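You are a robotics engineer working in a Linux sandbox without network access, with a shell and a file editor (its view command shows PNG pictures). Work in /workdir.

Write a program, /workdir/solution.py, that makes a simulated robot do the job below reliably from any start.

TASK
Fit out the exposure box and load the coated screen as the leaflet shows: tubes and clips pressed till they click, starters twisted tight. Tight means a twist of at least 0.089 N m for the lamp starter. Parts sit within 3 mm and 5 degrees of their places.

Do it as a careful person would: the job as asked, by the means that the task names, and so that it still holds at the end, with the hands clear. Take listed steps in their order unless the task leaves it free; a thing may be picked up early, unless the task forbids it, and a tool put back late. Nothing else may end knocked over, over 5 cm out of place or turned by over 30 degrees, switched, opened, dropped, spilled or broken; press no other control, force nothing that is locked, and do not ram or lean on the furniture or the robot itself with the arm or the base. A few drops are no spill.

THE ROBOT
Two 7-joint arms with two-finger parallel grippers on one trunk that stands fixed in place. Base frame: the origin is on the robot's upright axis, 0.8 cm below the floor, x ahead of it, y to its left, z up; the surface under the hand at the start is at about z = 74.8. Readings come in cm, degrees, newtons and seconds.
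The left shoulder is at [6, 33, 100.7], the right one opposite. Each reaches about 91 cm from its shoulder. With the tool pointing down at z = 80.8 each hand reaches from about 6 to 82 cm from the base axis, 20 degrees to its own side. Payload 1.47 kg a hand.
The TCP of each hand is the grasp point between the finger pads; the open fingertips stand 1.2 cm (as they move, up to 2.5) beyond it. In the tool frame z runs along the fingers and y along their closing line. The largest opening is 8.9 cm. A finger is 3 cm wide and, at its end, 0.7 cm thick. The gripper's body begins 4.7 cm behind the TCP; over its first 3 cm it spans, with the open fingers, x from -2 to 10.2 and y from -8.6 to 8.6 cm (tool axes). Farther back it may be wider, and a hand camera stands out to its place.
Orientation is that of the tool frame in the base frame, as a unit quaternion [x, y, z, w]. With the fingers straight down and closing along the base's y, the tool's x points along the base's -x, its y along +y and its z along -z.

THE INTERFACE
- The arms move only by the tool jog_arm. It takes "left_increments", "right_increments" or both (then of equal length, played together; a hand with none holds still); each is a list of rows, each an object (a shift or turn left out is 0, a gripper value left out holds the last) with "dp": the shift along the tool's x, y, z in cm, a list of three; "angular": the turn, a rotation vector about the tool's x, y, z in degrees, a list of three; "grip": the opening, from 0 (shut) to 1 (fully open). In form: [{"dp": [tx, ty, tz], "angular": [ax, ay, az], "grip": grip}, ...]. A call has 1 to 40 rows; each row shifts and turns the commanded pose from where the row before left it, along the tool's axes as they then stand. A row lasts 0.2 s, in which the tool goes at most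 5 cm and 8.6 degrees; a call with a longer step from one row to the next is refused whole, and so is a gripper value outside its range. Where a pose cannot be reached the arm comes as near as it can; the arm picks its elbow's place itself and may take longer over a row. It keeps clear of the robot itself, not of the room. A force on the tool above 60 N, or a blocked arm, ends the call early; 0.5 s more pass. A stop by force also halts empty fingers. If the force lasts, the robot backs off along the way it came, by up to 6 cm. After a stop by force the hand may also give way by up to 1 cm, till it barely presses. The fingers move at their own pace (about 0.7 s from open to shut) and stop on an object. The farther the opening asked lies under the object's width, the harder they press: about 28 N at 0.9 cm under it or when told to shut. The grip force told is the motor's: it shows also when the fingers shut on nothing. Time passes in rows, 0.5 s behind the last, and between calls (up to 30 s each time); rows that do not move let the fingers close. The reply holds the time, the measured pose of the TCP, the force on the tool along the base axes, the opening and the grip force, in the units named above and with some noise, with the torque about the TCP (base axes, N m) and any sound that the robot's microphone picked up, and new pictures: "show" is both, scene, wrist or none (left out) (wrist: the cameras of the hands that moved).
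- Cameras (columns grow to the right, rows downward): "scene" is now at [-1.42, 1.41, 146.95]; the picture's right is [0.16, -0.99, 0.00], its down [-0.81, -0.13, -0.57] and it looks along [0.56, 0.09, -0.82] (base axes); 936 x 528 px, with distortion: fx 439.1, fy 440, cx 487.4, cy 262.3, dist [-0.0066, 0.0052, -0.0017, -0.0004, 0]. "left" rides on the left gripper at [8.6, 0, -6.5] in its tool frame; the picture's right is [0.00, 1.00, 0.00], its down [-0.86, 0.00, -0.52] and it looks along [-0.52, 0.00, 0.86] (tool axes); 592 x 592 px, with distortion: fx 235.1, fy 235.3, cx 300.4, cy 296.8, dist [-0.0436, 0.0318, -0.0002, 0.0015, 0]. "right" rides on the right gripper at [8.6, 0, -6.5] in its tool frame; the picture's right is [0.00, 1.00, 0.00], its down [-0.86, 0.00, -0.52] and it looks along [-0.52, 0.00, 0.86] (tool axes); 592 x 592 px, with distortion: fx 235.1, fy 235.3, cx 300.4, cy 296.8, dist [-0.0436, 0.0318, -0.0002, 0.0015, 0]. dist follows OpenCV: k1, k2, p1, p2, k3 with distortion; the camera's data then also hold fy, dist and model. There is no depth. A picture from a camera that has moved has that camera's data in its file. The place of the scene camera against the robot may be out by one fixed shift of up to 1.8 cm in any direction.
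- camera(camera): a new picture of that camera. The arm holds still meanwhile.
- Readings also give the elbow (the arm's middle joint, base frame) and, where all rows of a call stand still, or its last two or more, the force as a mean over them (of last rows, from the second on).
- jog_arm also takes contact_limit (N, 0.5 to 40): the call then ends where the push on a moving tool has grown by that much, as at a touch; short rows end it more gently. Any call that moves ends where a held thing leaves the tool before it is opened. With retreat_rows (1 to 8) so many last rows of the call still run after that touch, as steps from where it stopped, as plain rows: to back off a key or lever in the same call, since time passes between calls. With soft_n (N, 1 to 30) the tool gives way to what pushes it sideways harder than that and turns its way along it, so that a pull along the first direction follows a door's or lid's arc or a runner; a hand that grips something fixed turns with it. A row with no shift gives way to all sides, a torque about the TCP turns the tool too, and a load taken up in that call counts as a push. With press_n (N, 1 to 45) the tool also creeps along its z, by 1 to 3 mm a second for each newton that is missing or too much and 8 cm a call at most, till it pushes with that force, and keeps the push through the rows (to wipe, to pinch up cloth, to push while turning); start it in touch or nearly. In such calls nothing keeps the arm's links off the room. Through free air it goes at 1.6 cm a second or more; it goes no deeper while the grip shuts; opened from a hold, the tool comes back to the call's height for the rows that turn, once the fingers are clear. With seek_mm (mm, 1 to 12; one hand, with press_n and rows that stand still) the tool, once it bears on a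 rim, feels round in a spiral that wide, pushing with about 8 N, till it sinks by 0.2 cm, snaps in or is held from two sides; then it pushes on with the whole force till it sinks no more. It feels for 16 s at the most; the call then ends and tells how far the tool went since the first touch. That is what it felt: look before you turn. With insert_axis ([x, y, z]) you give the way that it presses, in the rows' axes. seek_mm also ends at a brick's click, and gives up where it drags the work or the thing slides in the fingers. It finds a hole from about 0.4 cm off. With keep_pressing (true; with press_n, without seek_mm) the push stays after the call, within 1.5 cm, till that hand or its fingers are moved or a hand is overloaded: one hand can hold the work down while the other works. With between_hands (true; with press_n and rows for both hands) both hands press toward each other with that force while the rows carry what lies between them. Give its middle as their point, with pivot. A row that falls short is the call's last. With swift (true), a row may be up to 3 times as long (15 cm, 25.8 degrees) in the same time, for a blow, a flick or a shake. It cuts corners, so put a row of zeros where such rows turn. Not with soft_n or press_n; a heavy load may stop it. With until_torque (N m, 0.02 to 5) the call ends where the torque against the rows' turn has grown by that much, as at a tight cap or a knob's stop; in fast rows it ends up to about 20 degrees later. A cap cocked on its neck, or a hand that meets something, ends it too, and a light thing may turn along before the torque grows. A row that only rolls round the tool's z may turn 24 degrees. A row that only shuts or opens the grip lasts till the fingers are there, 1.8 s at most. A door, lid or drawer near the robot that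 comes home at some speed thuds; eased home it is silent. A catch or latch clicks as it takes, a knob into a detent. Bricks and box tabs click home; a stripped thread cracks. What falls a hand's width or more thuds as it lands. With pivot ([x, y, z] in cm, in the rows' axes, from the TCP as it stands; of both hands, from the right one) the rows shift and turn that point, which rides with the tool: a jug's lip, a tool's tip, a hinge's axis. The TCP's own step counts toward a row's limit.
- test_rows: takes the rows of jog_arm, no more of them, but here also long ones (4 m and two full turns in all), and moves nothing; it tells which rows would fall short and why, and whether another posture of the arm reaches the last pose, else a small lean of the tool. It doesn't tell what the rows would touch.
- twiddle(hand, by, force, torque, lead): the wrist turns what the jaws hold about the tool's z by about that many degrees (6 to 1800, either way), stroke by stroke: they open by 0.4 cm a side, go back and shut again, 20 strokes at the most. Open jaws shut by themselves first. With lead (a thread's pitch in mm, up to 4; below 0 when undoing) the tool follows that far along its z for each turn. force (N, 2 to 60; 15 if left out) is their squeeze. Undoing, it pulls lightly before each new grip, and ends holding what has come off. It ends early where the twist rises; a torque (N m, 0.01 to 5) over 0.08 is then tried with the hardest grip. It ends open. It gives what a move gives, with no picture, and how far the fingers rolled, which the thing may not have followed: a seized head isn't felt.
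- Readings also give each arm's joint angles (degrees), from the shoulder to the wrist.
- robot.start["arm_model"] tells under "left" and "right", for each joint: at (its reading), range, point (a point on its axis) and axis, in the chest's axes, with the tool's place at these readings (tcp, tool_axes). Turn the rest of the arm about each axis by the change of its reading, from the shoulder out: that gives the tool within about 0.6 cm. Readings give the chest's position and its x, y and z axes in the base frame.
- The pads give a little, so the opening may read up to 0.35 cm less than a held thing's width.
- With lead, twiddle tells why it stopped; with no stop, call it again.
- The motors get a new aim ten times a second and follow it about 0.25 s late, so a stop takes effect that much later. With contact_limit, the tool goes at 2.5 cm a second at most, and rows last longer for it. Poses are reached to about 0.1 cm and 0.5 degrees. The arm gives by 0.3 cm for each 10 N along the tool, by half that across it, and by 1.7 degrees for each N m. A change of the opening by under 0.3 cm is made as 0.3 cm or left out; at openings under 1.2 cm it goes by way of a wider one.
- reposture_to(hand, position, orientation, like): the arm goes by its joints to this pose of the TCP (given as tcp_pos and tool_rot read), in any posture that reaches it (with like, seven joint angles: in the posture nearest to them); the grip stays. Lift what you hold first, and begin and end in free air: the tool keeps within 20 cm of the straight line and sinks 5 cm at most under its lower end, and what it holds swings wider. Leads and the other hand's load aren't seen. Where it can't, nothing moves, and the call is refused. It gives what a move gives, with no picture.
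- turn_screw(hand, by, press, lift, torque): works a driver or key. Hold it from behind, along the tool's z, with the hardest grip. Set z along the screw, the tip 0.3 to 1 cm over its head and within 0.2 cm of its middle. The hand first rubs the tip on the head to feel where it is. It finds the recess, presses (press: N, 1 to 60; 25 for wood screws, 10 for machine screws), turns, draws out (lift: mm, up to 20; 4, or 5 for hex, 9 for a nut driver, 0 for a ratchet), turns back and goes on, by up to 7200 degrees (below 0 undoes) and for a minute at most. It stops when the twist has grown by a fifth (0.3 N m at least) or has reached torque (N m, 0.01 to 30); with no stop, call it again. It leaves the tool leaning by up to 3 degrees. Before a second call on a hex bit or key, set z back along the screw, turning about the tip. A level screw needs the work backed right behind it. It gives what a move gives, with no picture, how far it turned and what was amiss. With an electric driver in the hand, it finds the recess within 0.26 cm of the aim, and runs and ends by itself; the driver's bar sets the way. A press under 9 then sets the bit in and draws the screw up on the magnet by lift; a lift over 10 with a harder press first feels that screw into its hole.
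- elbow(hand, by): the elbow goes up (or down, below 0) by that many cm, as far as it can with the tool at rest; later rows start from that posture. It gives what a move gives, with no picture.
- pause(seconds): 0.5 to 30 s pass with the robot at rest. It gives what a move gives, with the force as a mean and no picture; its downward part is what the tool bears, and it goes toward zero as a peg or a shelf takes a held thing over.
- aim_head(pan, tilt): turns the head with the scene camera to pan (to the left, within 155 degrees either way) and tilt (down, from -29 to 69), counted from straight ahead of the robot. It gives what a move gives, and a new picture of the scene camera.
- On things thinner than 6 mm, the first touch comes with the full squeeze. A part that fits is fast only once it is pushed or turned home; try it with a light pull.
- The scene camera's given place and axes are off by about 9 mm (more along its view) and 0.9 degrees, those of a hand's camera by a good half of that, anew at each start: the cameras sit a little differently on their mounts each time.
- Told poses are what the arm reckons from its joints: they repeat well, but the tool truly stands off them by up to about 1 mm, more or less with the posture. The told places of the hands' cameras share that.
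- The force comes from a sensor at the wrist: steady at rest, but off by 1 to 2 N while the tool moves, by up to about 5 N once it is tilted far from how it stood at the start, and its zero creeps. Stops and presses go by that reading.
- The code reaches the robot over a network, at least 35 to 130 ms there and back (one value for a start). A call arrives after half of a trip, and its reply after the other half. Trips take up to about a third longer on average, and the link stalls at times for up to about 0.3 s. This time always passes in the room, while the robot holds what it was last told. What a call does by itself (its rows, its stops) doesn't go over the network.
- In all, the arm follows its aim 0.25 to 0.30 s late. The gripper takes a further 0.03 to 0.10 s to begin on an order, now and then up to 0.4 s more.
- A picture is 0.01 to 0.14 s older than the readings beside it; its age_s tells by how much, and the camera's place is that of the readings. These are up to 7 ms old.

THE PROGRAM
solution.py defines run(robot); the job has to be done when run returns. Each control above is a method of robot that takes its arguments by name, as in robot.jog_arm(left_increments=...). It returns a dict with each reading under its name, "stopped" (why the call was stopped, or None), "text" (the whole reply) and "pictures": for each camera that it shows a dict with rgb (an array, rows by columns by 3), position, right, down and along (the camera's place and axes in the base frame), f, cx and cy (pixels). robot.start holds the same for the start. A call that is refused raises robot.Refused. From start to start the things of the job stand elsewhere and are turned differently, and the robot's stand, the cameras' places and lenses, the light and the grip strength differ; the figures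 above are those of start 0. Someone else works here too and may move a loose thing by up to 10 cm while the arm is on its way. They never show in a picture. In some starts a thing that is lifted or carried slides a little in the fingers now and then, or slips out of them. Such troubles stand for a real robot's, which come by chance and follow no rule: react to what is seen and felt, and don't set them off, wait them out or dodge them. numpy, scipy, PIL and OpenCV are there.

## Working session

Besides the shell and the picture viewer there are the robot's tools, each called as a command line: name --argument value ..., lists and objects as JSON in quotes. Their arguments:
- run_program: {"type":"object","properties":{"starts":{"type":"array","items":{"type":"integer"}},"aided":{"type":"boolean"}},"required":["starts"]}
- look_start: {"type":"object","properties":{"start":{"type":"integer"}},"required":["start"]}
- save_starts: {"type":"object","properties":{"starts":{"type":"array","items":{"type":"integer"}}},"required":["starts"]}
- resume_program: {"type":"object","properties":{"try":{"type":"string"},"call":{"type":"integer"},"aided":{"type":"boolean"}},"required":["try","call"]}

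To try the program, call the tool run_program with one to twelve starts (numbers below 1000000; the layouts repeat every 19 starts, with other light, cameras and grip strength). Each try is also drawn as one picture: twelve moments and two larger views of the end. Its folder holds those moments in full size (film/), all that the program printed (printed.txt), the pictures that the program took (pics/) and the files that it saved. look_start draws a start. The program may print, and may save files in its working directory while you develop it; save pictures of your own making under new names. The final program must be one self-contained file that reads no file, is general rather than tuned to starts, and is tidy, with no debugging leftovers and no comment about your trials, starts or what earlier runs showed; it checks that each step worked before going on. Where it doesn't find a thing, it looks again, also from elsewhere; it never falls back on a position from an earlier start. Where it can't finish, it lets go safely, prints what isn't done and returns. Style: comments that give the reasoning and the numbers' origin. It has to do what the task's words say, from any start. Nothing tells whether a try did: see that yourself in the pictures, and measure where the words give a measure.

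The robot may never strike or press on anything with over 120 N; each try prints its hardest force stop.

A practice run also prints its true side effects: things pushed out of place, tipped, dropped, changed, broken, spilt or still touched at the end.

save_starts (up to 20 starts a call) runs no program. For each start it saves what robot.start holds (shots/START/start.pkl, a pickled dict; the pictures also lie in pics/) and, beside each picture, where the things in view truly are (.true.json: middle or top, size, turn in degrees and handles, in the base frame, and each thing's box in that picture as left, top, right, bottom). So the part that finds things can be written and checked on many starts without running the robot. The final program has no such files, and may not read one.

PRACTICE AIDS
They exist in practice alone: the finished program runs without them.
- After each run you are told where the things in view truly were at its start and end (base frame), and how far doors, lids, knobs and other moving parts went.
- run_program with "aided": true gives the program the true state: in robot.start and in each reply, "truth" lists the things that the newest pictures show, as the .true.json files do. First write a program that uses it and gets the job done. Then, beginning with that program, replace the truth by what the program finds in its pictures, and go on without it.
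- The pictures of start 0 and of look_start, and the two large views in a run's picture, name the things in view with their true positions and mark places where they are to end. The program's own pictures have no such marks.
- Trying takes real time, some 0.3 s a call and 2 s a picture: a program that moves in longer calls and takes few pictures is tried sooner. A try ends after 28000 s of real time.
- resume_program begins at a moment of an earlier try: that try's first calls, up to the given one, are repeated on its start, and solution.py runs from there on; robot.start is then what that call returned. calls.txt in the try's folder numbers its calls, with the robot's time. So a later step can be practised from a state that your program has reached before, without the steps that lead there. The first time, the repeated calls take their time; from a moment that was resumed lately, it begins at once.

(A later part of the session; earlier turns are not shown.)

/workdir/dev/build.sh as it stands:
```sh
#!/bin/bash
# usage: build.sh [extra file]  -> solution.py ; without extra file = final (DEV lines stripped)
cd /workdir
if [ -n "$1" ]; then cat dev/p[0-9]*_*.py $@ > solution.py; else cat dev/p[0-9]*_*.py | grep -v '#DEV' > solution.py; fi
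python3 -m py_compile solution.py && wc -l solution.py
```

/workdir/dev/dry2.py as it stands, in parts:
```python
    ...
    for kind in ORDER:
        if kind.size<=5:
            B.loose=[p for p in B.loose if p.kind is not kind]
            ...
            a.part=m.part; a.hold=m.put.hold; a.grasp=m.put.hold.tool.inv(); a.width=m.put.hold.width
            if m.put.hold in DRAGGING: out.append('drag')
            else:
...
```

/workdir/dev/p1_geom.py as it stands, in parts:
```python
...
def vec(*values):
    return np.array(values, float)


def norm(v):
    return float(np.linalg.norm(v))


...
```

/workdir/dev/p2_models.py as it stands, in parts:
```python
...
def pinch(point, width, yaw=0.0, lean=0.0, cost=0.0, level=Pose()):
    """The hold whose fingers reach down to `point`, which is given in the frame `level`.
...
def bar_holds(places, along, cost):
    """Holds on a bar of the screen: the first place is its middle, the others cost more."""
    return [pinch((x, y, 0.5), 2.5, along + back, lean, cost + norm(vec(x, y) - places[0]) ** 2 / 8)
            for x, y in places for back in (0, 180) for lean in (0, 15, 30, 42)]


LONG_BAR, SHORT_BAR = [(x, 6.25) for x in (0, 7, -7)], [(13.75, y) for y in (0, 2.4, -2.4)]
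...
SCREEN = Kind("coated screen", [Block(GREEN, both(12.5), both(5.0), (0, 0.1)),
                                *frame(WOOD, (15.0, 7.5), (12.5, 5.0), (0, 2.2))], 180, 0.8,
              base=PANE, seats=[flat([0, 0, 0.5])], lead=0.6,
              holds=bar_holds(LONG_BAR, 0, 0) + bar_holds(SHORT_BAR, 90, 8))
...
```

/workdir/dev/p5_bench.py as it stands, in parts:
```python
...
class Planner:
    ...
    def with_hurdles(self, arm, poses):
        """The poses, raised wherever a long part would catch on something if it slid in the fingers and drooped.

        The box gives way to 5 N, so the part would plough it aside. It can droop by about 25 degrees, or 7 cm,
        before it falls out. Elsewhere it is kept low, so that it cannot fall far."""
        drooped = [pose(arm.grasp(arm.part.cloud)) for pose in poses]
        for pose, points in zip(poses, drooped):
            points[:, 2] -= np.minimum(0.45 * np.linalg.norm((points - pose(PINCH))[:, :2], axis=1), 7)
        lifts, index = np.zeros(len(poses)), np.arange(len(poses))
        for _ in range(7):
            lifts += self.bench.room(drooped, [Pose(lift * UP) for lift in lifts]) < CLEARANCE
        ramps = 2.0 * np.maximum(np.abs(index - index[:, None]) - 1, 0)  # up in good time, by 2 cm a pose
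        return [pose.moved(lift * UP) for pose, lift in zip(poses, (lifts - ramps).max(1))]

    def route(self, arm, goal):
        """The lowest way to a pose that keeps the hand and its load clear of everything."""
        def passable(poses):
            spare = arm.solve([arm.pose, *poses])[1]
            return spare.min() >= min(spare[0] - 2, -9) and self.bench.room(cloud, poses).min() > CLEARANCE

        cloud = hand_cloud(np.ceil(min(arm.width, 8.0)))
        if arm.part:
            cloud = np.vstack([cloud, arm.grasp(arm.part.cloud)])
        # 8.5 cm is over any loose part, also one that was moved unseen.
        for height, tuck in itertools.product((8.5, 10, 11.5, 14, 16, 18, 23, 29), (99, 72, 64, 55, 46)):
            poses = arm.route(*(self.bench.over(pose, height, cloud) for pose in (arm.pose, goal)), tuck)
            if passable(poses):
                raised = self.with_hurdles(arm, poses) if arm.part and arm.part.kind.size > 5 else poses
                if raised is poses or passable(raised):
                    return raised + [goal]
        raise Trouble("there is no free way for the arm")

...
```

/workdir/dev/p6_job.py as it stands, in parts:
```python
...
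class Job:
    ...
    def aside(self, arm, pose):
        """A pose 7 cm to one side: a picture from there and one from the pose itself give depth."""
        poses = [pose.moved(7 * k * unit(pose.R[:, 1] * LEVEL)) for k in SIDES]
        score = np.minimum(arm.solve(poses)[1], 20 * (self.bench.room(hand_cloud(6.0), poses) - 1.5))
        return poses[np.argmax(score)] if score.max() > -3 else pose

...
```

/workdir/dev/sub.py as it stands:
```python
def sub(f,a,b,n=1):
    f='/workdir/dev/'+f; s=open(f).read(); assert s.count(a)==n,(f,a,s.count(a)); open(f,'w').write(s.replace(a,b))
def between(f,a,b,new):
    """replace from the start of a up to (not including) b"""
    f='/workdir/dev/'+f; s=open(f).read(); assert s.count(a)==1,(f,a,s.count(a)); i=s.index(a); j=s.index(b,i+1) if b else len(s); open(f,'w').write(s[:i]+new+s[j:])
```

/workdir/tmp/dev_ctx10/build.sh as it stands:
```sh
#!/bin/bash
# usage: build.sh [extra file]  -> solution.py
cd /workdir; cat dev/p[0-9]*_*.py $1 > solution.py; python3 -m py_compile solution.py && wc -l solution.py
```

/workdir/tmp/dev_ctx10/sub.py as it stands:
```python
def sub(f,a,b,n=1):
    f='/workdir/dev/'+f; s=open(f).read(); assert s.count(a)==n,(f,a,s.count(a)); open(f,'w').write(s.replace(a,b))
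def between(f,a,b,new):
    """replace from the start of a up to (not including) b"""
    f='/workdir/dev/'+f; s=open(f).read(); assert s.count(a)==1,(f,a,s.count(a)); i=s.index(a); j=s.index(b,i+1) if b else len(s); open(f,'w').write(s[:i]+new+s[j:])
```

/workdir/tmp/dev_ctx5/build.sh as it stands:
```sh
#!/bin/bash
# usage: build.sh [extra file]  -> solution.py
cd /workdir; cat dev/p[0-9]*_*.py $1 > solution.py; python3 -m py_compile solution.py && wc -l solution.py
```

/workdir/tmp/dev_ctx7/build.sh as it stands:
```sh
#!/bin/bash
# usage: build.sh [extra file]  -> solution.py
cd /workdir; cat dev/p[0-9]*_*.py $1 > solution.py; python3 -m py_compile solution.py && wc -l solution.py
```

```bash
cd /workdir && cat dev/sags.py dev/slips.py; ls data | tr '\n' ' '; grep -n 'Kind("' dev/p2_models.py | cut -c1-60
```

```text
import sys,glob,re
name=sys.argv[1]
for d in sorted(sum((glob.glob(f'/workdir/data/{r}_start*') for r in sys.argv[2:]),[])):
    try: Ls=open(d+'/log.txt').read().split('\n')
    except FileNotFoundError: continue
    cur=None; out=[]
    for l in Ls:
        m=re.search(r'\] +pick (.*?)@.*?lean(\d+).*?lean(\d+)',l)
        if m:
            cur=[ 'lean'+m[2]] if m[1]==name else None
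            if cur: out.append(cur)
        if not cur: continue
        if m:=re.search(r'WEIGHT .* ([\d.]+) w ([\d.]+)',l): cur.append('W%s w%s'%m.groups())
        if 'in hand' in l:
            m=re.search(r'tilt (\d+)',l); cur.append('t'+(m[1] if m else '0'))
        if '  drag ' in l: cur.append('drag')
        if 'TROUBLE' in l: cur.append('!'+l.split('TROUBLE')[1][-24:]); cur=None
    print(d.split('/')[-1],' | '.join(' '.join(c) for c in out))
import sys; sys.path.insert(0,'/workdir/dev')
from lib import *
for d in sorted(glob.glob(f'/workdir/data/{sys.argv[1]}_start*')):
    R=Rec(d); last=-1; n=0
    for f in R.fits:
        if f['who']=='measure_grasp' and f['n']!=last:
            last=f['n']; n+=1; t=R.thing(f['thing']); tool=Pose(*f['views'][0][4][0][1:]); e=terr(f,t)@tool.R
            e2=terr(f,t.at(Pose(*f['result'][:2])))@tool.R
            if max(norm(e),norm(e2))>0.22: print(d[-7:],f['n'],t.kind.name,'prior',e,'after',e2,'%.2f'%f['result'][2])
    print(d[-7:],n)
024_start0 024_start20 024_start22 024_start25 025_start20 025_start23 025_start25 025_start27 025_start28 025_start29 025_start31 025_start33 026_start38 026_start39 026_start40 026_start41 026_start42 026_start43 026_start44 026_start45 029_start44 029_start46 029_start47 029_start48 029_start49 029_start50 029_start51 029_start52 029_start53 029_start54 029_start59 029_start61 032_start39 032_start44 032_start46 032_start47 032_start48 032_start49 032_start51 032_start53 032_start55 032_start59 035_start46 035_start48 035_start50 035_start51 035_start52 035_start53 035_start54 035_start56 036_start56 036_start57 036_start58 036_start60 036_start62 036_start63 036_start64 036_start65 036_start66 036_start67 039_start67 039_start68 039_start69 039_start70 039_start71 039_start72 039_start73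 039_start74 039_start75 039_start76 039_start77 039_start78 041_start79 041_start80 041_start81 041_start82 041_start83 041_start84 041_start85 041_start86 041_start87 041_start88 041_start89 041_start90 042_start59 042_start61 042_start71 042_start79 042_start81 042_start82 042_start87 042_start97 043_start100 043_start101 043_start102 043_start103 043_start91 043_start92 043_start93 043_start94 043_start95 043_start96 043_start98 043_start99 044_start108 044_start110 044_start113 044_start115 046_start115 20 23 29 30 31 32 33 34 35 36 103:BOX = Kind("exposure box", [
112:LEAFLET = Kind("leaflet", [Block(WHITE, (0, 30.5), both(
116:TUBE = Kind("lamp tube", [Drum(LILAC, 0.78, both(9.6)), 
122:STARTER = Kind("lamp starter", [Drum(SHINY, 1.07, both(1
134:PANE = Kind("acrylic pane", [
157:SCREEN = Kind("coated screen", [Block(GREEN, both(12.5),
171:PAD = Kind("pressure pad", [
180:CLIP = Kind("pane clip", [Drum(YELLOW, 1.57, (0.04, 0.3)
184:WEIGHT = Kind("steel weight", [Drum(STEEL, 2.2, (0, 3.7)
```

```bash
cd /workdir && python3 dev/sags.py "acrylic pane" 039 041 043 | cut -c1-170; echo; python3 dev/sags.py "pressure pad" 039 041 043 | grep -E "t[3-9]|t[1-9][0-9]|!" | cut -c1-170; echo;  python3 dev/sags.py "lamp tube" 039 041 043 | grep -E "t(8[0-6]|9[4-9]|[1-7][0-9])|!" | cut -c1-250
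```

```text
039_start67 lean0 t59 W7.5 w1.25 t10 t3
039_start68 lean0 t16 W3.5 w1.20 t9 t3
039_start69 lean0 t28 W3.9 w1.21 t9 t3
039_start70 lean15 t53 W5.8 w1.19 t9 !ing is in the hand's way | lean15 t59 W5.5 w1.23 t9 t3
039_start71 lean0 t0 W2.3 w1.22 t1 t1
039_start72 lean0 t1 W2.2 w1.21 t0 t0
039_start73 lean0 t33 W3.1 w1.22 t10 t3
039_start74 lean0 t1 W4.5 w1.19 t1 t1
039_start75 lean0 t46 W3.9 w1.19 t9 t3
039_start76 lean0 t0 W2.6 w1.22 t10 t3
039_start77 lean0 t28 W4.1 w1.19 t10 t3
039_start78 lean15 t1 W3.6 w1.19 t0 t1
041_start79 lean0 t1 W2.5 w1.19 t1 t1
041_start80 lean15 t21 W3.9 w1.20 t10 t3
041_start81 lean0 t51 W5.8 w1.20 t10 t3
041_start82 lean0 t1 W4.2 w1.19 t0 t1
041_start83 lean0 t0 W4.2 w1.20 t0 t0
041_start84 lean0 t40 W3.9 w1.20 t10 t3
041_start85 lean0 t1 W4.0 w1.19 t0 t0
041_start86 lean0 t1 W5.0 w1.20 t0 t0
041_start87 lean0 t0 W2.6 w1.19 t0 t0
041_start88 lean0 t7 W2.9 w1.19 t10 t3
041_start89 lean15 t1 W2.2 w1.20 t0 t0
041_start90 lean0 t1 W3.3 w1.20 t0 t0
043_start100 lean0 t58 W7.3 w1.19 t10 t4 !pane is not in its place | lean0 t59 W5.4 w1.19 t10 t3
043_start101 lean0 t27 W4.1 w1.21 t10 t3
043_start102 lean0 t1 W4.2 w1.21 t0 t0
043_start103 lean0 t1 W3.2 w1.20 t1 t0
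043_start91 lean0 t5 W2.9 w1.18 t9 t3
043_start92 lean0 t28 W3.7 w1.21 t9 t2
043_start93 lean0 t34 W2.8 w1.20 t10 t3
043_start94 lean0 t49 W3.6 w1.20 t10 t3
043_start95 lean0 t27 W2.6 w1.20 t11 t3
043_start96 lean0 t38 W4.0 w1.20 t9 !ing is in the hand's way | lean1 t43 W3.8 w1.20 t10 t3
043_start98 lean0 t46 W6.1 w1.25 t11 t4
043_start99 lean15 t37 W3.8 w1.20 t9 t3

039_start67 lean28 W1.1 w1.60 t0 t0
039_start68 lean38 W1.9 w1.61 t0 t1
039_start69 lean5 W0.8 w1.60 t0 t0
039_start70 lean14 ! pad is not where it was | lean37 W1.6 w5.00 t0 t0
039_start71 lean50 W1.6 w1.60 t1 t1
039_start72 lean10 W3.5 w5.00 t0 t0 ! pad is not in its place | lean0 W3.3 w1.60 t0 t0
039_start73 lean26 W0.9 w1.60 t0 t0
039_start74 lean26 W3.2 w1.60 t0 t0
039_start75 lean15 W0.6 w1.59 t0 t0
039_start76 lean0 W1.4 w1.60 t0 t1
039_start77 lean15 W0.7 w1.59 t0 t0
039_start78 lean27 W1.5 w5.00 t0 t0
041_start79 lean15 W2.1 w5.00 t0 t0
041_start80 lean0 W1.0 w1.60 t0 t0
041_start81 lean13 W1.6 w1.61 t0 t0
041_start82 lean26 W3.4 w1.58 t1 t1
041_start83 lean2 W1.5 w1.60 t0 t0
041_start84 lean14 W2.6 w1.59 t0 t1
041_start85 lean38 W1.7 w1.58 t1 t1
041_start86 lean28 W1.2 w1.61 t0 t0
041_start87 lean38 W0.9 w1.58 t1 t1
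041_start88 lean4 W1.2 w1.59 t0 t1
041_start89 lean14 W3.2 w1.60 t0 t1
041_start90 lean49 W1.2 w1.60 t1 t0
043_start100 lean13 W2.3 w1.60 t1 t0
043_start101 lean26 W1.6 w1.60 t1 t1
043_start102 lean1 W0.7 w1.60 t0 t0
043_start103 lean14 ! pad is not where it was | lean15 W2.2 w5.00 t0 t0
043_start91 lean10 W1.2 w5.00 t0 t0
043_start92 lean27 W1.7 w1.60 t1 t0
043_start93 lean26 W2.3 w1.60 t1 t0
043_start94 lean15 W1.1 w1.61 t0 t0
043_start95 lean0 W1.2 w1.60 t0 t0
043_start96 lean15 W0.9 w1.59 t0 t0
043_start98 lean15 W0.9 w5.00 t0 t0
043_start99 lean0 W2.3 w1.59 t0 t0

039_start67 lean0 W0.0 w1.56 t11 t11 | lean0 W0.2 w1.56 t11 t11 | lean0 W0.1 w1.56 t11 t11
039_start68 lean0 W0.2 w1.56 t11 t10 | lean0 W0.4 w1.56 t11 t11 | lean0 W0.5 w1.56 t11 t10
039_start69 lean0 W0.9 w1.57 t11 t10 | lean0 W0.3 w1.57 t11 t11 | lean0 W0.6 w1.57 t11 t11
039_start70 lean0 W0.0 w1.57 t11 t11 | lean0 W0.4 w1.57 t11 t11 | lean0 W0.3 w1.57 t10 t10
039_start71 lean0 W0.7 w1.56 t9 t9 | lean0 W0.4 w1.56 t11 t11 | lean0 W0.4 w1.56 t11 t11
039_start72 lean0 W0.5 w1.56 t9 t9 | lean0 W0.3 w1.56 t11 t11 | lean0 W0.2 w1.56 t11 t11
039_start73 lean0 W0.7 w1.56 t11 t11 | lean0 W0.5 w1.56 t10 t10 | lean0 W0.1 w1.56 t9 t9
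039_start74 lean0 W0.9 w1.56 t11 t11 | lean0 W0.5 w1.56 t10 t10 | lean0 W2.3 w1.56 t10 t11
039_start75 lean0 W0.7 w1.57 t11 t11 | lean0 W0.4 w1.57 t8 t9 | lean0 W0.4 w1.57 t7 t7
039_start76 lean0 W0.6 w1.57 t10 t10 | lean0 W0.2 w1.57 t11 t10 | lean0 W0.1 w1.57 t11 t11
039_start77 lean0 W0.3 w1.57 t11 t11 | lean0 W0.7 w1.57 t11 t11 | lean0 W0.7 w1.57 t11 t11
039_start78 lean0 W0.7 w1.55 t11 t11 | lean0 W0.4 w1.55 t10 t11 | lean0 W0.0 w2.16 | lean1 W0.4 w1.55 t11 t11
041_start79 lean0 W0.5 w1.57 t11 t11 | lean0 W0.5 w1.57 t11 t11 | lean0 W0.4 w1.57 t11 t11
041_start80 lean0 W0.3 w1.55 t11 t11 | lean0 W0.4 w1.55 t9 t9 | lean0 W0.4 w1.55 t10 t10
041_start81 lean0 W0.8 w1.56 t11 t11 | lean0 W0.5 w1.56 t11 t11 | lean0 W0.4 w1.56 t11 t11
041_start82 lean0 W0.6 w1.55 t9 t9 | lean0 W0.5 w1.55 t11 t11 | lean0 W0.8 w1.55 t10 t11
041_start83 lean0 W0.0 w3.24 | lean0 W0.1 w1.56 t10 t11 | lean0 W0.4 w1.56 t11 t11 | lean20 W0.5 w1.60 t26 t26
041_start84 lean0 W0.4 w1.56 t7 t10 | lean0 W0.7 w1.56 t11 t11 | lean0 W0.0 w1.56 t6 t7
041_start85 lean0 W0.8 w1.55 t11 t11 | lean0 W0.1 w1.55 t11 t11 | lean0 W0.4 w1.55 t11 t11
041_start86 lean0 W0.4 w1.56 t10 t11 | lean0 W0.1 w1.56 t11 t12 | lean0 W0.7 w1.56 t11 t11
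041_start87 lean0 W0.0 w1.55 t10 t10 | lean0 W0.7 w1.55 t10 t11 | lean0 W0.2 w1.55 t11 t10
041_start88 lean0 W0.1 w1.57 t11 t11 | lean0 W0.6 w1.57 t10 t11 | lean0 W0.5 w1.57 t9 t9
041_start89 lean0 W0.5 w1.56 t11 t11 | lean0 W0.6 w1.56 t11 t11 | lean0 W0.8 w1.56 t11 t11
041_start90 lean0 W0.4 w1.55 t10 t10 | lean0 W0.6 w1.55 t11 t11 | lean0 W0.5 w1.55 t11 t11
043_start100 lean0 W0.6 w1.56 t9 t9 | lean0 W0.3 w1.56 t11 t11 | lean0 W0.4 w1.56 t11 t11
043_start101 lean0 W0.7 w1.56 t11 t11 | lean0 W0.8 w1.56 t11 t11 | lean0 W0.0 w1.56 t10 t11
043_start102 lean0 W0.3 w1.56 t10 t10 | lean0 W0.3 w1.56 t11 t11 | lean0 W0.2 w1.56 t11 t10
043_start103 lean0 W0.1 w1.55 t11 t11 | lean0 W0.3 w1.55 t10 t10 | lean0 W0.4 w1.55 t11 t10
043_start91 lean0 W0.6 w1.55 t10 t10 | lean0 W0.2 w1.55 t10 t10 | lean0 W0.2 w1.55 t11 t11
043_start92 lean0 W0.4 w1.56 t11 t11 | lean0 W0.6 w1.56 t11 t10 | lean0 W0.4 w1.56 t11 t11
043_start93 lean0 W0.4 w1.56 t10 t10 | lean0 W0.2 w1.56 t11 t11 | lean0 W0.7 w1.56 t11 t10
043_start94 lean0 W0.4 w1.56 t11 t10 | lean0 W0.2 w1.56 t10 t10 | lean0 W0.9 w1.56 t10 t10
043_start95 lean0 W0.2 w1.55 t10 t11 | lean0 W0.1 w1.55 t11 t11 | lean0 W0.1 w1.55 t10 t11
043_start96 lean0 W0.2 w1.56 t11 t11 | lean0 W0.2 w1.56 t10 t10 | lean0 W0.5 w1.56 t11 t10
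043_start98 lean0 W0.9 w1.55 t11 t11 | lean0 W0.0 w1.55 t10 t11 | lean0 W0.6 w1.55 t11 t11
043_start99 lean0 W0.5 w1.56 t10 t10 | lean0 W0.2 w1.56 t11 t11 | lean0 W1.1 w1.56 t11 t11
```

```bash
cd /workdir && python3 dev/sags.py "coated screen" 039 041 042 043 | cut -c1-170
```

```text
039_start67 lean0 t0 W2.1 w2.50 t1 t0
039_start68 lean0 t1 W3.8 w2.47 t1 t1
039_start69 lean2 t2 W3.5 w2.48 t1 t1
039_start70 lean0 t0 W2.1 w2.52 t0 t0
039_start71 lean15 t4 W3.1 w2.55 t0 t0
039_start72 lean0 t0 W2.0 w2.48 t0 t1
039_start73 lean0 t0 W2.3 w2.51 t1 t0 !reen is not in its place | lean0 t0 W1.8 w2.47 t1 t1
039_start74 lean0 t0 W2.7 w2.48 t2 t1 t0 t1
039_start75 lean0 t0 W3.2 w2.49 t1 t1
039_start76 lean2 t2 W3.1 w2.50 t1 t1
039_start77 lean3 t2 W2.1 w2.48 t2 t1
039_start78 lean30 t0 W2.0 w2.52 t0 t0
041_start79 lean30 t0 W2.1 w2.52 t0 t0
041_start80 lean15 W0.0 w4.08 | lean1 W0.0 w4.08 | lean0 t0 W1.2 w2.52 t1 t1
041_start81 lean30 t0 W1.5 w2.53 t0 t0
041_start82 lean15 t1 W3.6 w2.48 t1 t1
041_start83 lean0 t0 W1.1 w2.48 t1 t1
041_start84 lean0 t0 W1.5 w2.52 t0 t0
041_start85 lean0 t0 W1.6 w2.48 t1 t1
041_start86 lean0 t0 W2.9 w2.53 t0 t0
041_start87 lean0 t8 W4.8 w2.64 !ipped out of the fingers | lean0 t6 W5.7 w2.64 !ipped out of the fingers | lean0 t8 W5.0 w2.64 !ipped out of the fingers | lean0 t8 W4.7 
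041_start88 lean2 t2 W2.0 w2.49 t1 t1
041_start89 lean0 t0 W1.1 w2.48 t1 t1 !reen is not in its place | lean0 t0 W0.3 w2.48 t0 t1
041_start90 lean15 t1 W2.4 w2.48 t2 t0
042_start59 lean30 W0.0 w2.52 drag | lean1 W0.0 w4.03 | lean1 W0.0 w4.03 | lean0 t0 W3.1 w2.49 t1 t1
042_start61 lean15 W0.0 w2.53 drag | lean0 t0 W2.8 w2.49 t0 t0
042_start71 lean15 W0.0 w2.47 drag | lean0 W0.0 w4.03 | lean2 W0.0 w4.03 | lean0 t0 W3.7 w2.47 t0 t1
042_start79 lean30 W0.0 w2.52 drag | lean0 !ipped out of the fingers | lean0 t0 W1.6 w2.52 t0 t0
042_start81 lean30 W0.0 w2.48 drag | lean1 t0 W1.6 w2.48 t0 t0
042_start82 lean15 W0.0 w2.52 drag | lean0 t0 W4.3 w2.48 t1 t1 !reen is not in its place | lean0 t0 W3.8 w2.52 t0 t0
042_start87 lean0 t1 W5.3 w2.48 t1 t1
042_start97 lean30 W0.0 w2.47 drag | lean0 t0 W3.3 w2.52 t0 t0
043_start100 lean30 W0.0 w2.48 drag | lean0 t0 W3.4 w2.52 t0 t0
043_start101 lean15 W0.0 w2.54 drag | lean0 t0 W1.5 w2.54 t0 t1
043_start102 lean0 t0 W4.3 w2.48 t0 t0
043_start103 lean0 t0 W2.0 w2.48 t1 t0
043_start91 lean0 t0 W1.8 w2.48 t0 t0
043_start92 lean0 t0 W1.3 w2.48 t1 t1
043_start93 lean0 t0 W2.1 w2.48 t1 t0
043_start94 lean0 t0 W4.0 w2.53 t1 t0
043_start95 lean2 t2 W2.0 w2.52 t0 t0
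043_start96 lean14 t3 W2.4 w2.48 t0 t0
043_start98 lean30 W0.0 w2.52 drag | lean0 t0 W2.2 w2.52 t0 t1
043_start99 lean15 W0.0 w2.49 drag | lean0 t0 W2.4 w2.49 t0 t0
```

```bash
cd /workdir && sed -n 1,202p dev/p2_models.py
```

```text
# ---------------------------------------------------------------- the parts
# All sizes are in cm, as measured on the parts with the hands' cameras and fingers.

# Paints, the more telling ones last. HIDES only covers things and CLEAR is seen through.
# SHINY may look lighter or darker than what is behind it.
CLEAR, HIDES, UNKNOWN, PLAIN, WOOD, WHITE, SHINY, STEEL, BLACK, LILAC, BLUE, GREEN, YELLOW = range(-2, 11)
BOARD = 0.6  # the parts are laid out on boards this thick, or beside them on the bench
SIDES = (-1, 1)
END_FOR_END = Pose(R=turn([180, 0, 0]))
CAMERA = vec(8.6, 0, -6.5)  # a hand's camera in the tool frame
PINCH = vec(0, 0, 1.5)  # where the pads bear on a part, in the tool frame: 1 cm behind the shut fingertips


def both(half, middle=0.0):
    return middle - half, middle + half


def frame(paint, outer, inner, z):
    """Four bars round an opening; outer and inner are half sizes."""
    return [bar for k in SIDES for bar in (Block(paint, both(outer[0]), (k * inner[1], k * outer[1]), z),
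                                           Block(paint, (k * inner[0], k * outer[0]), both(inner[1]), z))]


def tip_length(width):
    """How far the fingertips stand beyond the TCP. Links of 5.5 cm give the stated 1.2 (open) to 2.5 cm."""
    return float(np.sqrt(5.5 ** 2 - (width / 2 - 0.9) ** 2) - 3.0)


def gripper(width, pads=HIDES):
    """The gripper's body, pads and links in the tool frame, from the robot's data and its camera's view of them."""
    tip = tip_length(width)
    solids = [Block(HIDES, both(2.2), both(5.2), (-16, -5.0))]
    for side in SIDES:
        for paint, half, y, z in ((pads, 1.5, (0.04, 0.78), (-3.8, -0.12)), (HIDES, 1.3, (0.7, 1.3), (-3.9, -0.8)),
                                  (HIDES, 1.55, (0.2, 1.6), (-5.0, -3.7)), (HIDES, 1.6, (0.2, 2.1), (-7.5, -3.9)),
                                  (HIDES, 0.8, (1.0, 4.15), (-9.5, -4.4))):
            solids.append(Block(paint, both(half), side * (width / 2 + vec(*y)), tip + vec(*z)))
    return solids


@functools.lru_cache(None)
def hand_cloud(width):
    """Points all over the hand: the gripper, its camera and stalk, its motor and the wrist."""
    return Thing(gripper(width) + [
        Block(HIDES, (6.0, 10.6), both(2.3), (-9.0, -4.7)), Block(HIDES, (2.0, 10.6), both(1.0), (-17.0, -9.0)),
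        Block(HIDES, (-5.5, 3.8), both(5.2), (-18.0, -8.0)), Drum(HIDES, 5.5, (-32.0, -18.0))], Pose()).cloud


@functools.lru_cache(None)
def jaw_cloud(width):
    """Points all through the gap between the pads, where nothing but the part itself may be pinched."""
    return Block(HIDES, both(1.6), both(2), tip_length(width) + vec(-2.5, -0.3)).cloud() * [1, width / 4 + 0.15, 1]


class Hold:
    """A way to hold a part: the tool's pose in the part's frame, the width between the pads, the planner's cost."""

    def __init__(self, tool, width, cost):
        self.tool, self.width, self.cost = tool, width, cost


def pinch(point, width, yaw=0.0, lean=0.0, cost=0.0, level=Pose()):
    """The hold whose fingers reach down to `point`, which is given in the frame `level`.

    Leaning fingers pinch nearer to their low corner, 1.5 cm off their middle, which covers more of the part."""
    R = aimed(point, yaw, (0, lean)).R
    off = -np.clip(lean / 25, -0.8, 0.8)
    tip = vec(*point) + UP * (1.5 - abs(off)) * np.sin(np.radians(abs(lean)))
    return Hold(level @ Pose(tip - R @ vec(off, 0, tip_length(width)), R), width, cost)


class Kind:
    """A sort of thing.

    rests: its poses on a level surface. period: the turn about its z after which it looks the
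    same (0 if it is round). cell: the grid it is searched on, about half its smallest plain
    feature. seats: where it belongs, in the frame of its base. lead: how far above its seat it
    first comes between its guides. sought: shapes for the search to look for instead of its outline."""

    def __init__(self, name, solids, period, cell, rests=(Pose(),), base=None, seats=(), lead=0.0, holds=(),
                 sought=()):
        self.name, self.solids, self.period, self.cell, self.rests = name, solids, period, cell, rests
        self.base, self.seats, self.lead, self.holds = base, seats, lead, holds
        self.sought = [[solid] for solid in sought] or [solids]
        self.size = self.at(Pose()).hull.half.max()  # half its length

    def at(self, pose):
        return Thing(self.solids, pose, self)

    def twins(self, pose, either_end=False):
        """The poses in which it looks just as in this one."""
        if not self.period and abs(pose.axis[2]) < 0.99:  # a round thing's x is counted from straight down
            pose = pose @ flat(yaw=heading(-UP @ pose.R))
        ends = [pose, pose @ END_FOR_END] if either_end else [pose]
        return [end @ flat(yaw=yaw) for end in ends for yaw in range(0, 360, self.period or 15)]


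# The box's frame: on the bench under its middle, x toward the end with the sockets.
LANES = (-6.2, 0.0, 6.2)
STUDS = [(j * 11.0, k * 13.1) for j in SIDES for k in SIDES]
BOX = Kind("exposure box", [
    Block(PLAIN, both(15.8), both(11.0), (0, 1.6)),
    *frame(BLUE, (17.5, 14.0), (17.0, 12.2), (0, 6.7)), *frame(BLUE, (17.0, 12.2), (15.8, 11.0), (1.6, 6.15)),
    *(Drum(WHITE, 0.33, (6.7, 7.8), stud) for stud in STUDS),
    *(Drum(BLACK, 1.44, (1.6, 2.6), (12.2, y)) for y in LANES),
    *(Block(HIDES, both(0.4, x), both(1.1, y), (1.6, top))
      for y in LANES for x, top in ((8.2, 4.2), (-14.2, 4.2), (5.0, 3.1), (-11.0, 3.1)))], 360, 1.0)

# An A3 sheet that leans back and faces the reader within 45 degrees; a thing to keep clear of.
LEAFLET = Kind("leaflet", [Block(WHITE, (0, 30.5), both(21.0), (-0.3, 0))], 90, 1.0,
               rests=[Pose([0, 0, 0.3], turn([0, -60, 0]))])

# A tube waits in cradles, with its axis 1.3 cm over the board. Leaning holds are for seats at the end of the reach.
TUBE = Kind("lamp tube", [Drum(LILAC, 0.78, both(9.6)), Drum(PLAIN, 0.7, both(10.6))], 0, 0.5,
            rests=[lying([0, 0, 1.3])], base=BOX, seats=[lying([-3.0, y, 3.1]) for y in LANES], lead=1.9,
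            holds=[pinch((0, 0, low), 1.6, 0, lean, cost, lying().inv())
                   for low, cost in ((-0.9, 0), (-0.5, 1)) for lean in (0, 15, 30)])

# A starter's z points from its foot to its top. It goes into its socket held from above.
STARTER = Kind("lamp starter", [Drum(SHINY, 1.07, both(1.68)), Drum(SHINY, 0.95, both(1.8))], 0, 0.35,
               sought=[Drum(WHITE, 1.07, both(1.8))], rests=[flat([0, 0, 1.8]), lying([0, 0, 1.07])],
               base=BOX, seats=[flat([12.2, y, 3.9]) for y in LANES], lead=0.5,
               holds=[pinch((0, 0, 0.2), 2.1, 0, lean) for lean in (0, 12, 24, 33)])
# One that lies is taken across its foot half, which leaves the top half free for the other hand.
CROSSWISE = pinch((-1.5, 0, -0.8), 2.1, level=lying().inv())
# Where that hold has no room, it is first fetched out: by its sides or its ends, with the hand off to one side.
FETCHING = [pinch(flat(yaw=yaw)([k * off, 0, -0.85]), width, yaw, k * lean, off + yaw / 180, lying().inv())
            for width, yaw in ((2.1, 0), (3.6, 90)) for k in SIDES
            for off, lean in ((0.2, 0), (1.1, 0), (0.4, 15), (1.7, 15), (0.4, 30), (1.2, 30))]

# The sheet itself is all but invisible. What shows is its black film strip, its two tabs and its four corner marks.
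PANE = Kind("acrylic pane", [
    Block(PLAIN, both(16.8), both(12.0), (0, 0.5)), Block(BLACK, both(9.77), both(1.9), (0.5, 0.52)),
    *(Block(BLACK, both(2.45), both(0.6, k * 10.6), (0.5, 3.1)) for k in SIDES),
    *(Block(BLACK, j * vec(*x), k * vec(*y), (0.5, 0.85)) for j in SIDES for k in SIDES
      for x, y in (((15.15, 15.65), (6.0, 8.15)), ((13.5, 15.15), (7.65, 8.15))))], 180, 0.6,
    base=BOX, seats=[flat([0, 0, 6.2])], lead=0.8,
    holds=[pinch((0, 10.6, 0.65), 1.2, yaw, lean) for yaw in (0, 180) for lean in (0, 15, 30)])
HINGE = vec(0, -12.0, 1.3)  # a little above the edge far from the held tab, so that this draws back from the box's wall


def tipped(degrees, slide=0.0):
    """The pane tipped up like a lid. To save reach, its far edge may slide after the hand, in cm a degree."""
    return Pose().nudged(vec(0, slide * max(degrees - 10, 0), 0, degrees, 0, 0), HINGE)


def bar_holds(places, along, cost):
    """Holds on a bar of the screen: the first place is its middle, the others cost more."""
    return [pinch((x, y, 0.5), 2.5, along + back, lean, cost + norm(vec(x, y) - places[0]) ** 2 / 8)
            for x, y in places for back in (0, 180) for lean in (0, 15, 30, 42)]


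LONG_BAR, SHORT_BAR = [(x, 6.25) for x in (0, 7, -7)], [(13.75, y) for y in (0, 2.4, -2.4)]
# A heavy screen prises the fingers open, unless they hold the middle of a long bar.
SCREEN = Kind("coated screen", [Block(GREEN, both(12.5), both(5.0), (0, 0.1)),
                                *frame(WOOD, (15.0, 7.5), (12.5, 5.0), (0, 2.2))], 180, 0.8,
              base=PANE, seats=[flat([0, 0, 0.5])], lead=0.6,
              holds=bar_holds(LONG_BAR, 0, 0) + bar_holds(SHORT_BAR, 90, 8))
# Where that is out of reach, it is first dragged nearer by a short bar, while its other end stays down.
DRAGGING = bar_holds(SHORT_BAR, 90, 0)


def swung(degrees, raised=0.0):
    """The screen turned about its far end, and tipped up about it."""
    return Pose([-15, 0, 0], turn([0, 0, degrees]) @ turn([0, -raised, 0])) @ Pose([15, 0, 0])


# Foam under a wooden plate, with a handle and two rings. At 9.5 cm it is too wide to take but by the handle.
PAD = Kind("pressure pad", [
    Block(BLACK, both(12.25), both(4.75), (0, 2.65)), Block(WOOD, both(12.25), both(4.75), (2.65, 3.0)),
    Block(WOOD, both(2.5), both(0.8), (3.0, 5.6)),
    *(Drum(BLACK, 2.72, (3.0, 3.3), (k * 8.0, 0), bore=2.33) for k in SIDES)], 180, 0.4,
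    base=SCREEN, seats=[flat([0, 0, 0.17])], lead=2.1,
    holds=[pinch((0, 0, 3.5), width, yaw, lean, cost)
           for width, yaw, cost in ((1.6, 0, 0), (5.0, 90, 1)) for lean in (0, 15, 28, 40, 52)])

# A flange under a knob, with a hole from below for the stud.
CLIP = Kind("pane clip", [Drum(YELLOW, 1.57, (0.04, 0.3)), Drum(YELLOW, 0.85, (0.3, 1.86))], 0, 0.4,
            base=BOX, seats=[flat([*stud, 6.72]) for stud in STUDS], lead=1.1,
            holds=[pinch((0, 0, 0.5), 1.8, 0, lean) for lean in (0, 12, 24, 36, -12, -24)])

WEIGHT = Kind("steel weight", [Drum(STEEL, 2.2, (0, 3.7)), Drum(SHINY, 2.17, (3.7, 3.8)), Drum(STEEL, 0.6, (3.8, 5.0)),
                               Drum(SHINY, 1.2, (5.05, 6.0)), Drum(SHINY, 1.0, (6.0, 6.2))], 0, 0.45,
              # It is about as grey as the bench; what stands out is light tops over a dark side.
              sought=[Drum(STEEL, 2.5, (0, 1.0)), Drum(WHITE, 2.2, (3.7, 3.8)), Drum(WHITE, 1.15, (6.15, 6.25))],
              rests=[Pose(), lying([-3.1, 0, 2.2])],
              base=PAD, seats=[flat([k * 8.0, 0, 3.0]) for k in SIDES], lead=0.35,
              # By its knob. If it has fallen over, by its body: with a lean that turns the other way as
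              # it is righted, or from above, to be laid down pointing a handier way first.
              holds=[*(pinch((0, 0, 4.25), 2.4, 0, lean) for lean in (0, 12, 24, 36, -12)),
                     *(pinch((0, 0, 0.8), 4.4, 0, k * lean, 1) for k in SIDES for lean in (30, 45, 58)),
                     *(pinch((2, 0, -1.2), 4.4, yaw, lean, 2, lying().inv()) for yaw in (0, 180) for lean in (0, 25))])

ORDER = (TUBE, STARTER, PANE, CLIP, SCREEN, PAD, WEIGHT)  # the steps of the leaflet

# The two cradles and the piece of board under a tube that waits, in a level frame at the tube's middle.
RACK = [Block(CLEAR, both(9.0), both(3.0), (-1.9, -1.3)),
        *(Block(CLEAR, both(0.7, k * 7.3), both(1.4), (-1.3, 0.0)) for k in SIDES)]
# The robot's own trunk and shoulders, which a carried part must not sweep into.
TRUNK = [Drum(CLEAR, 16.0, (0, 150)), Block(CLEAR, (-5, 14), both(42), (84, 112))]
```

```bash
cd /workdir/dev && python3 - <<'EOF'
from sub import *
sub('p2_models.py','''def bar_holds(places, along, cost):
    """Holds on a bar of the screen: the first place is its middle, the others cost more."""
    return [pinch((x, y, 0.5), 2.5, along + back, lean, cost + norm(vec(x, y) - places[0]) ** 2 / 8)
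''','''def bar_holds(places, along, cost, per_degree):
    """Holds on a bar of the screen: the first place is its middle, the others cost more, and so does lean."""
    return [pinch((x, y, 0.5), 2.5, along + back, lean, cost + per_degree * lean + norm(vec(x, y) - places[0]) ** 2 / 8)
''',1)
sub('p2_models.py','''# A heavy screen prises the fingers open, unless they hold the middle of a long bar.
''','''# The screen may prise the fingers open, unless they hold the middle of a long bar and cover it squarely.
''',1)
sub('p2_models.py','holds=bar_holds(LONG_BAR, 0, 0) + bar_holds(SHORT_BAR, 90, 8))','holds=bar_holds(LONG_BAR, 0, 0, 0.17) + bar_holds(SHORT_BAR, 90, 8, 0.17))',1)
sub('p2_models.py','DRAGGING = bar_holds(SHORT_BAR, 90, 0)','DRAGGING = bar_holds(SHORT_BAR, 90, 0, 0)',1)
sub('p5_bench.py','''        """The poses, raised wherever a long part would catch on something if it slid in the fingers and drooped.

        The box gives way to 5 N, so the part would plough it aside. It can droop by about 25 degrees, or 7 cm,
''','''        """The poses, raised wherever the screen would catch on something if it slid in the fingers and drooped.

        The box gives way to 5 N, so the screen would plough it aside. It can droop by about 25 degrees, or 7 cm,
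''',1)
sub('p5_bench.py','if arm.part and arm.part.kind.size > 5 else poses','if arm.part and arm.part.kind is SCREEN else poses',1)
EOF
cd /workdir; awk 'length>120{print FILENAME": "FNR}' dev/p[0-9]_*.py
export OMP_NUM_THREADS=1 OPENBLAS_NUM_THREADS=1
sed -i "s/if m.put.hold in DRAGGING: out.append('drag')/out.append('lean%.0f c%.1f'%(angle_between(m.take.hold.tool.axis,-UP),m.cost)+('' if m.seat else '>'))\n            if m.put.hold in DRAGGING: out.append('drag')/; s/if kind.size<=5:/if kind is not SCREEN and ORDER.index(kind)>ORDER.index(SCREEN): break\n        if kind is not SCREEN:/" dev/dry2.py
(python3 dev/dry2.py 0 1 2 3 4 5 6 7 8 9 > tmp/d1.txt 2>&1 &) ; python3 dev/dry2.py 10 11 12 13 14 15 16 17 18 > tmp/d2.txt 2>&1; sleep 25; cat tmp/d1.txt tmp/d2.txt
```

```text
dev/p6_job.py: 389
0 |scr lean0 c1.2 12-12/12-18(0.3s) 1s
1 |scr lean0 c5.7> drag lean0 c1.5 12-12/12-18(0.3s) 4s
2 |scr lean30 c8.0> drag lean0 c1.2 12-12/14-18(0.2s) 5s
3 |scr lean30 c9.1> drag lean0 c1.3 12-12/16-18(0.2s) 6s
4 |scr lean15 c8.2> drag lean0 c1.3 12-12/12-18(0.2s) 6s
5 |scr lean30 c8.7> drag lean0 c1.2 12-12/12-18(0.2s) 6s
6 |scr lean15 c7.0> drag lean0 c1.5 12-12/12-18(0.2s) 3s
7 |scr lean0 c1.7 12-12/12-18(0.4s) 1s
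8 |scr lean0 c1.7 12-12/12-18(0.2s) 1s
9 |scr lean0 c1.7 12-12/12-18(0.2s) 1s
10 |scr lean0 c5.7> drag lean0 c1.5 12-12/12-18(0.3s) 3s
11 |scr lean0 c1.6 12-12/12-18(0.4s) 1s
12 |scr lean0 c5.6> drag lean0 c1.4 12-12/12-18(0.2s) 4s
13 |scr lean0 c3.4 12-12/12-18(0.5s) 1s
14 |scr lean15 c7.1> drag lean0 c1.6 12-12/12-18(0.3s) 3s
15 |scr lean0 c1.5 12-12/16-18(0.3s) 1s
16 |scr lean0 c1.4 12-12/14-18(0.2s) 1s
17 |scr lean0 c1.4 12-12/12-18(0.3s) 1s
18 |scr lean0 c1.7 12-12/12-18(0.5s) 1s
```

```bash
cd /workdir && dev/build.sh && cp solution.py tmp/solution_047.py && awk 'length>120' solution.py | wc -l && grep -n -i -E "DEV|debug|start [0-9]|trial|TODO" solution.py; df -h /workdir | tail -1
```

```text
2027 solution.py
0
/dev/vda        252G   18G   64G  23% /
```

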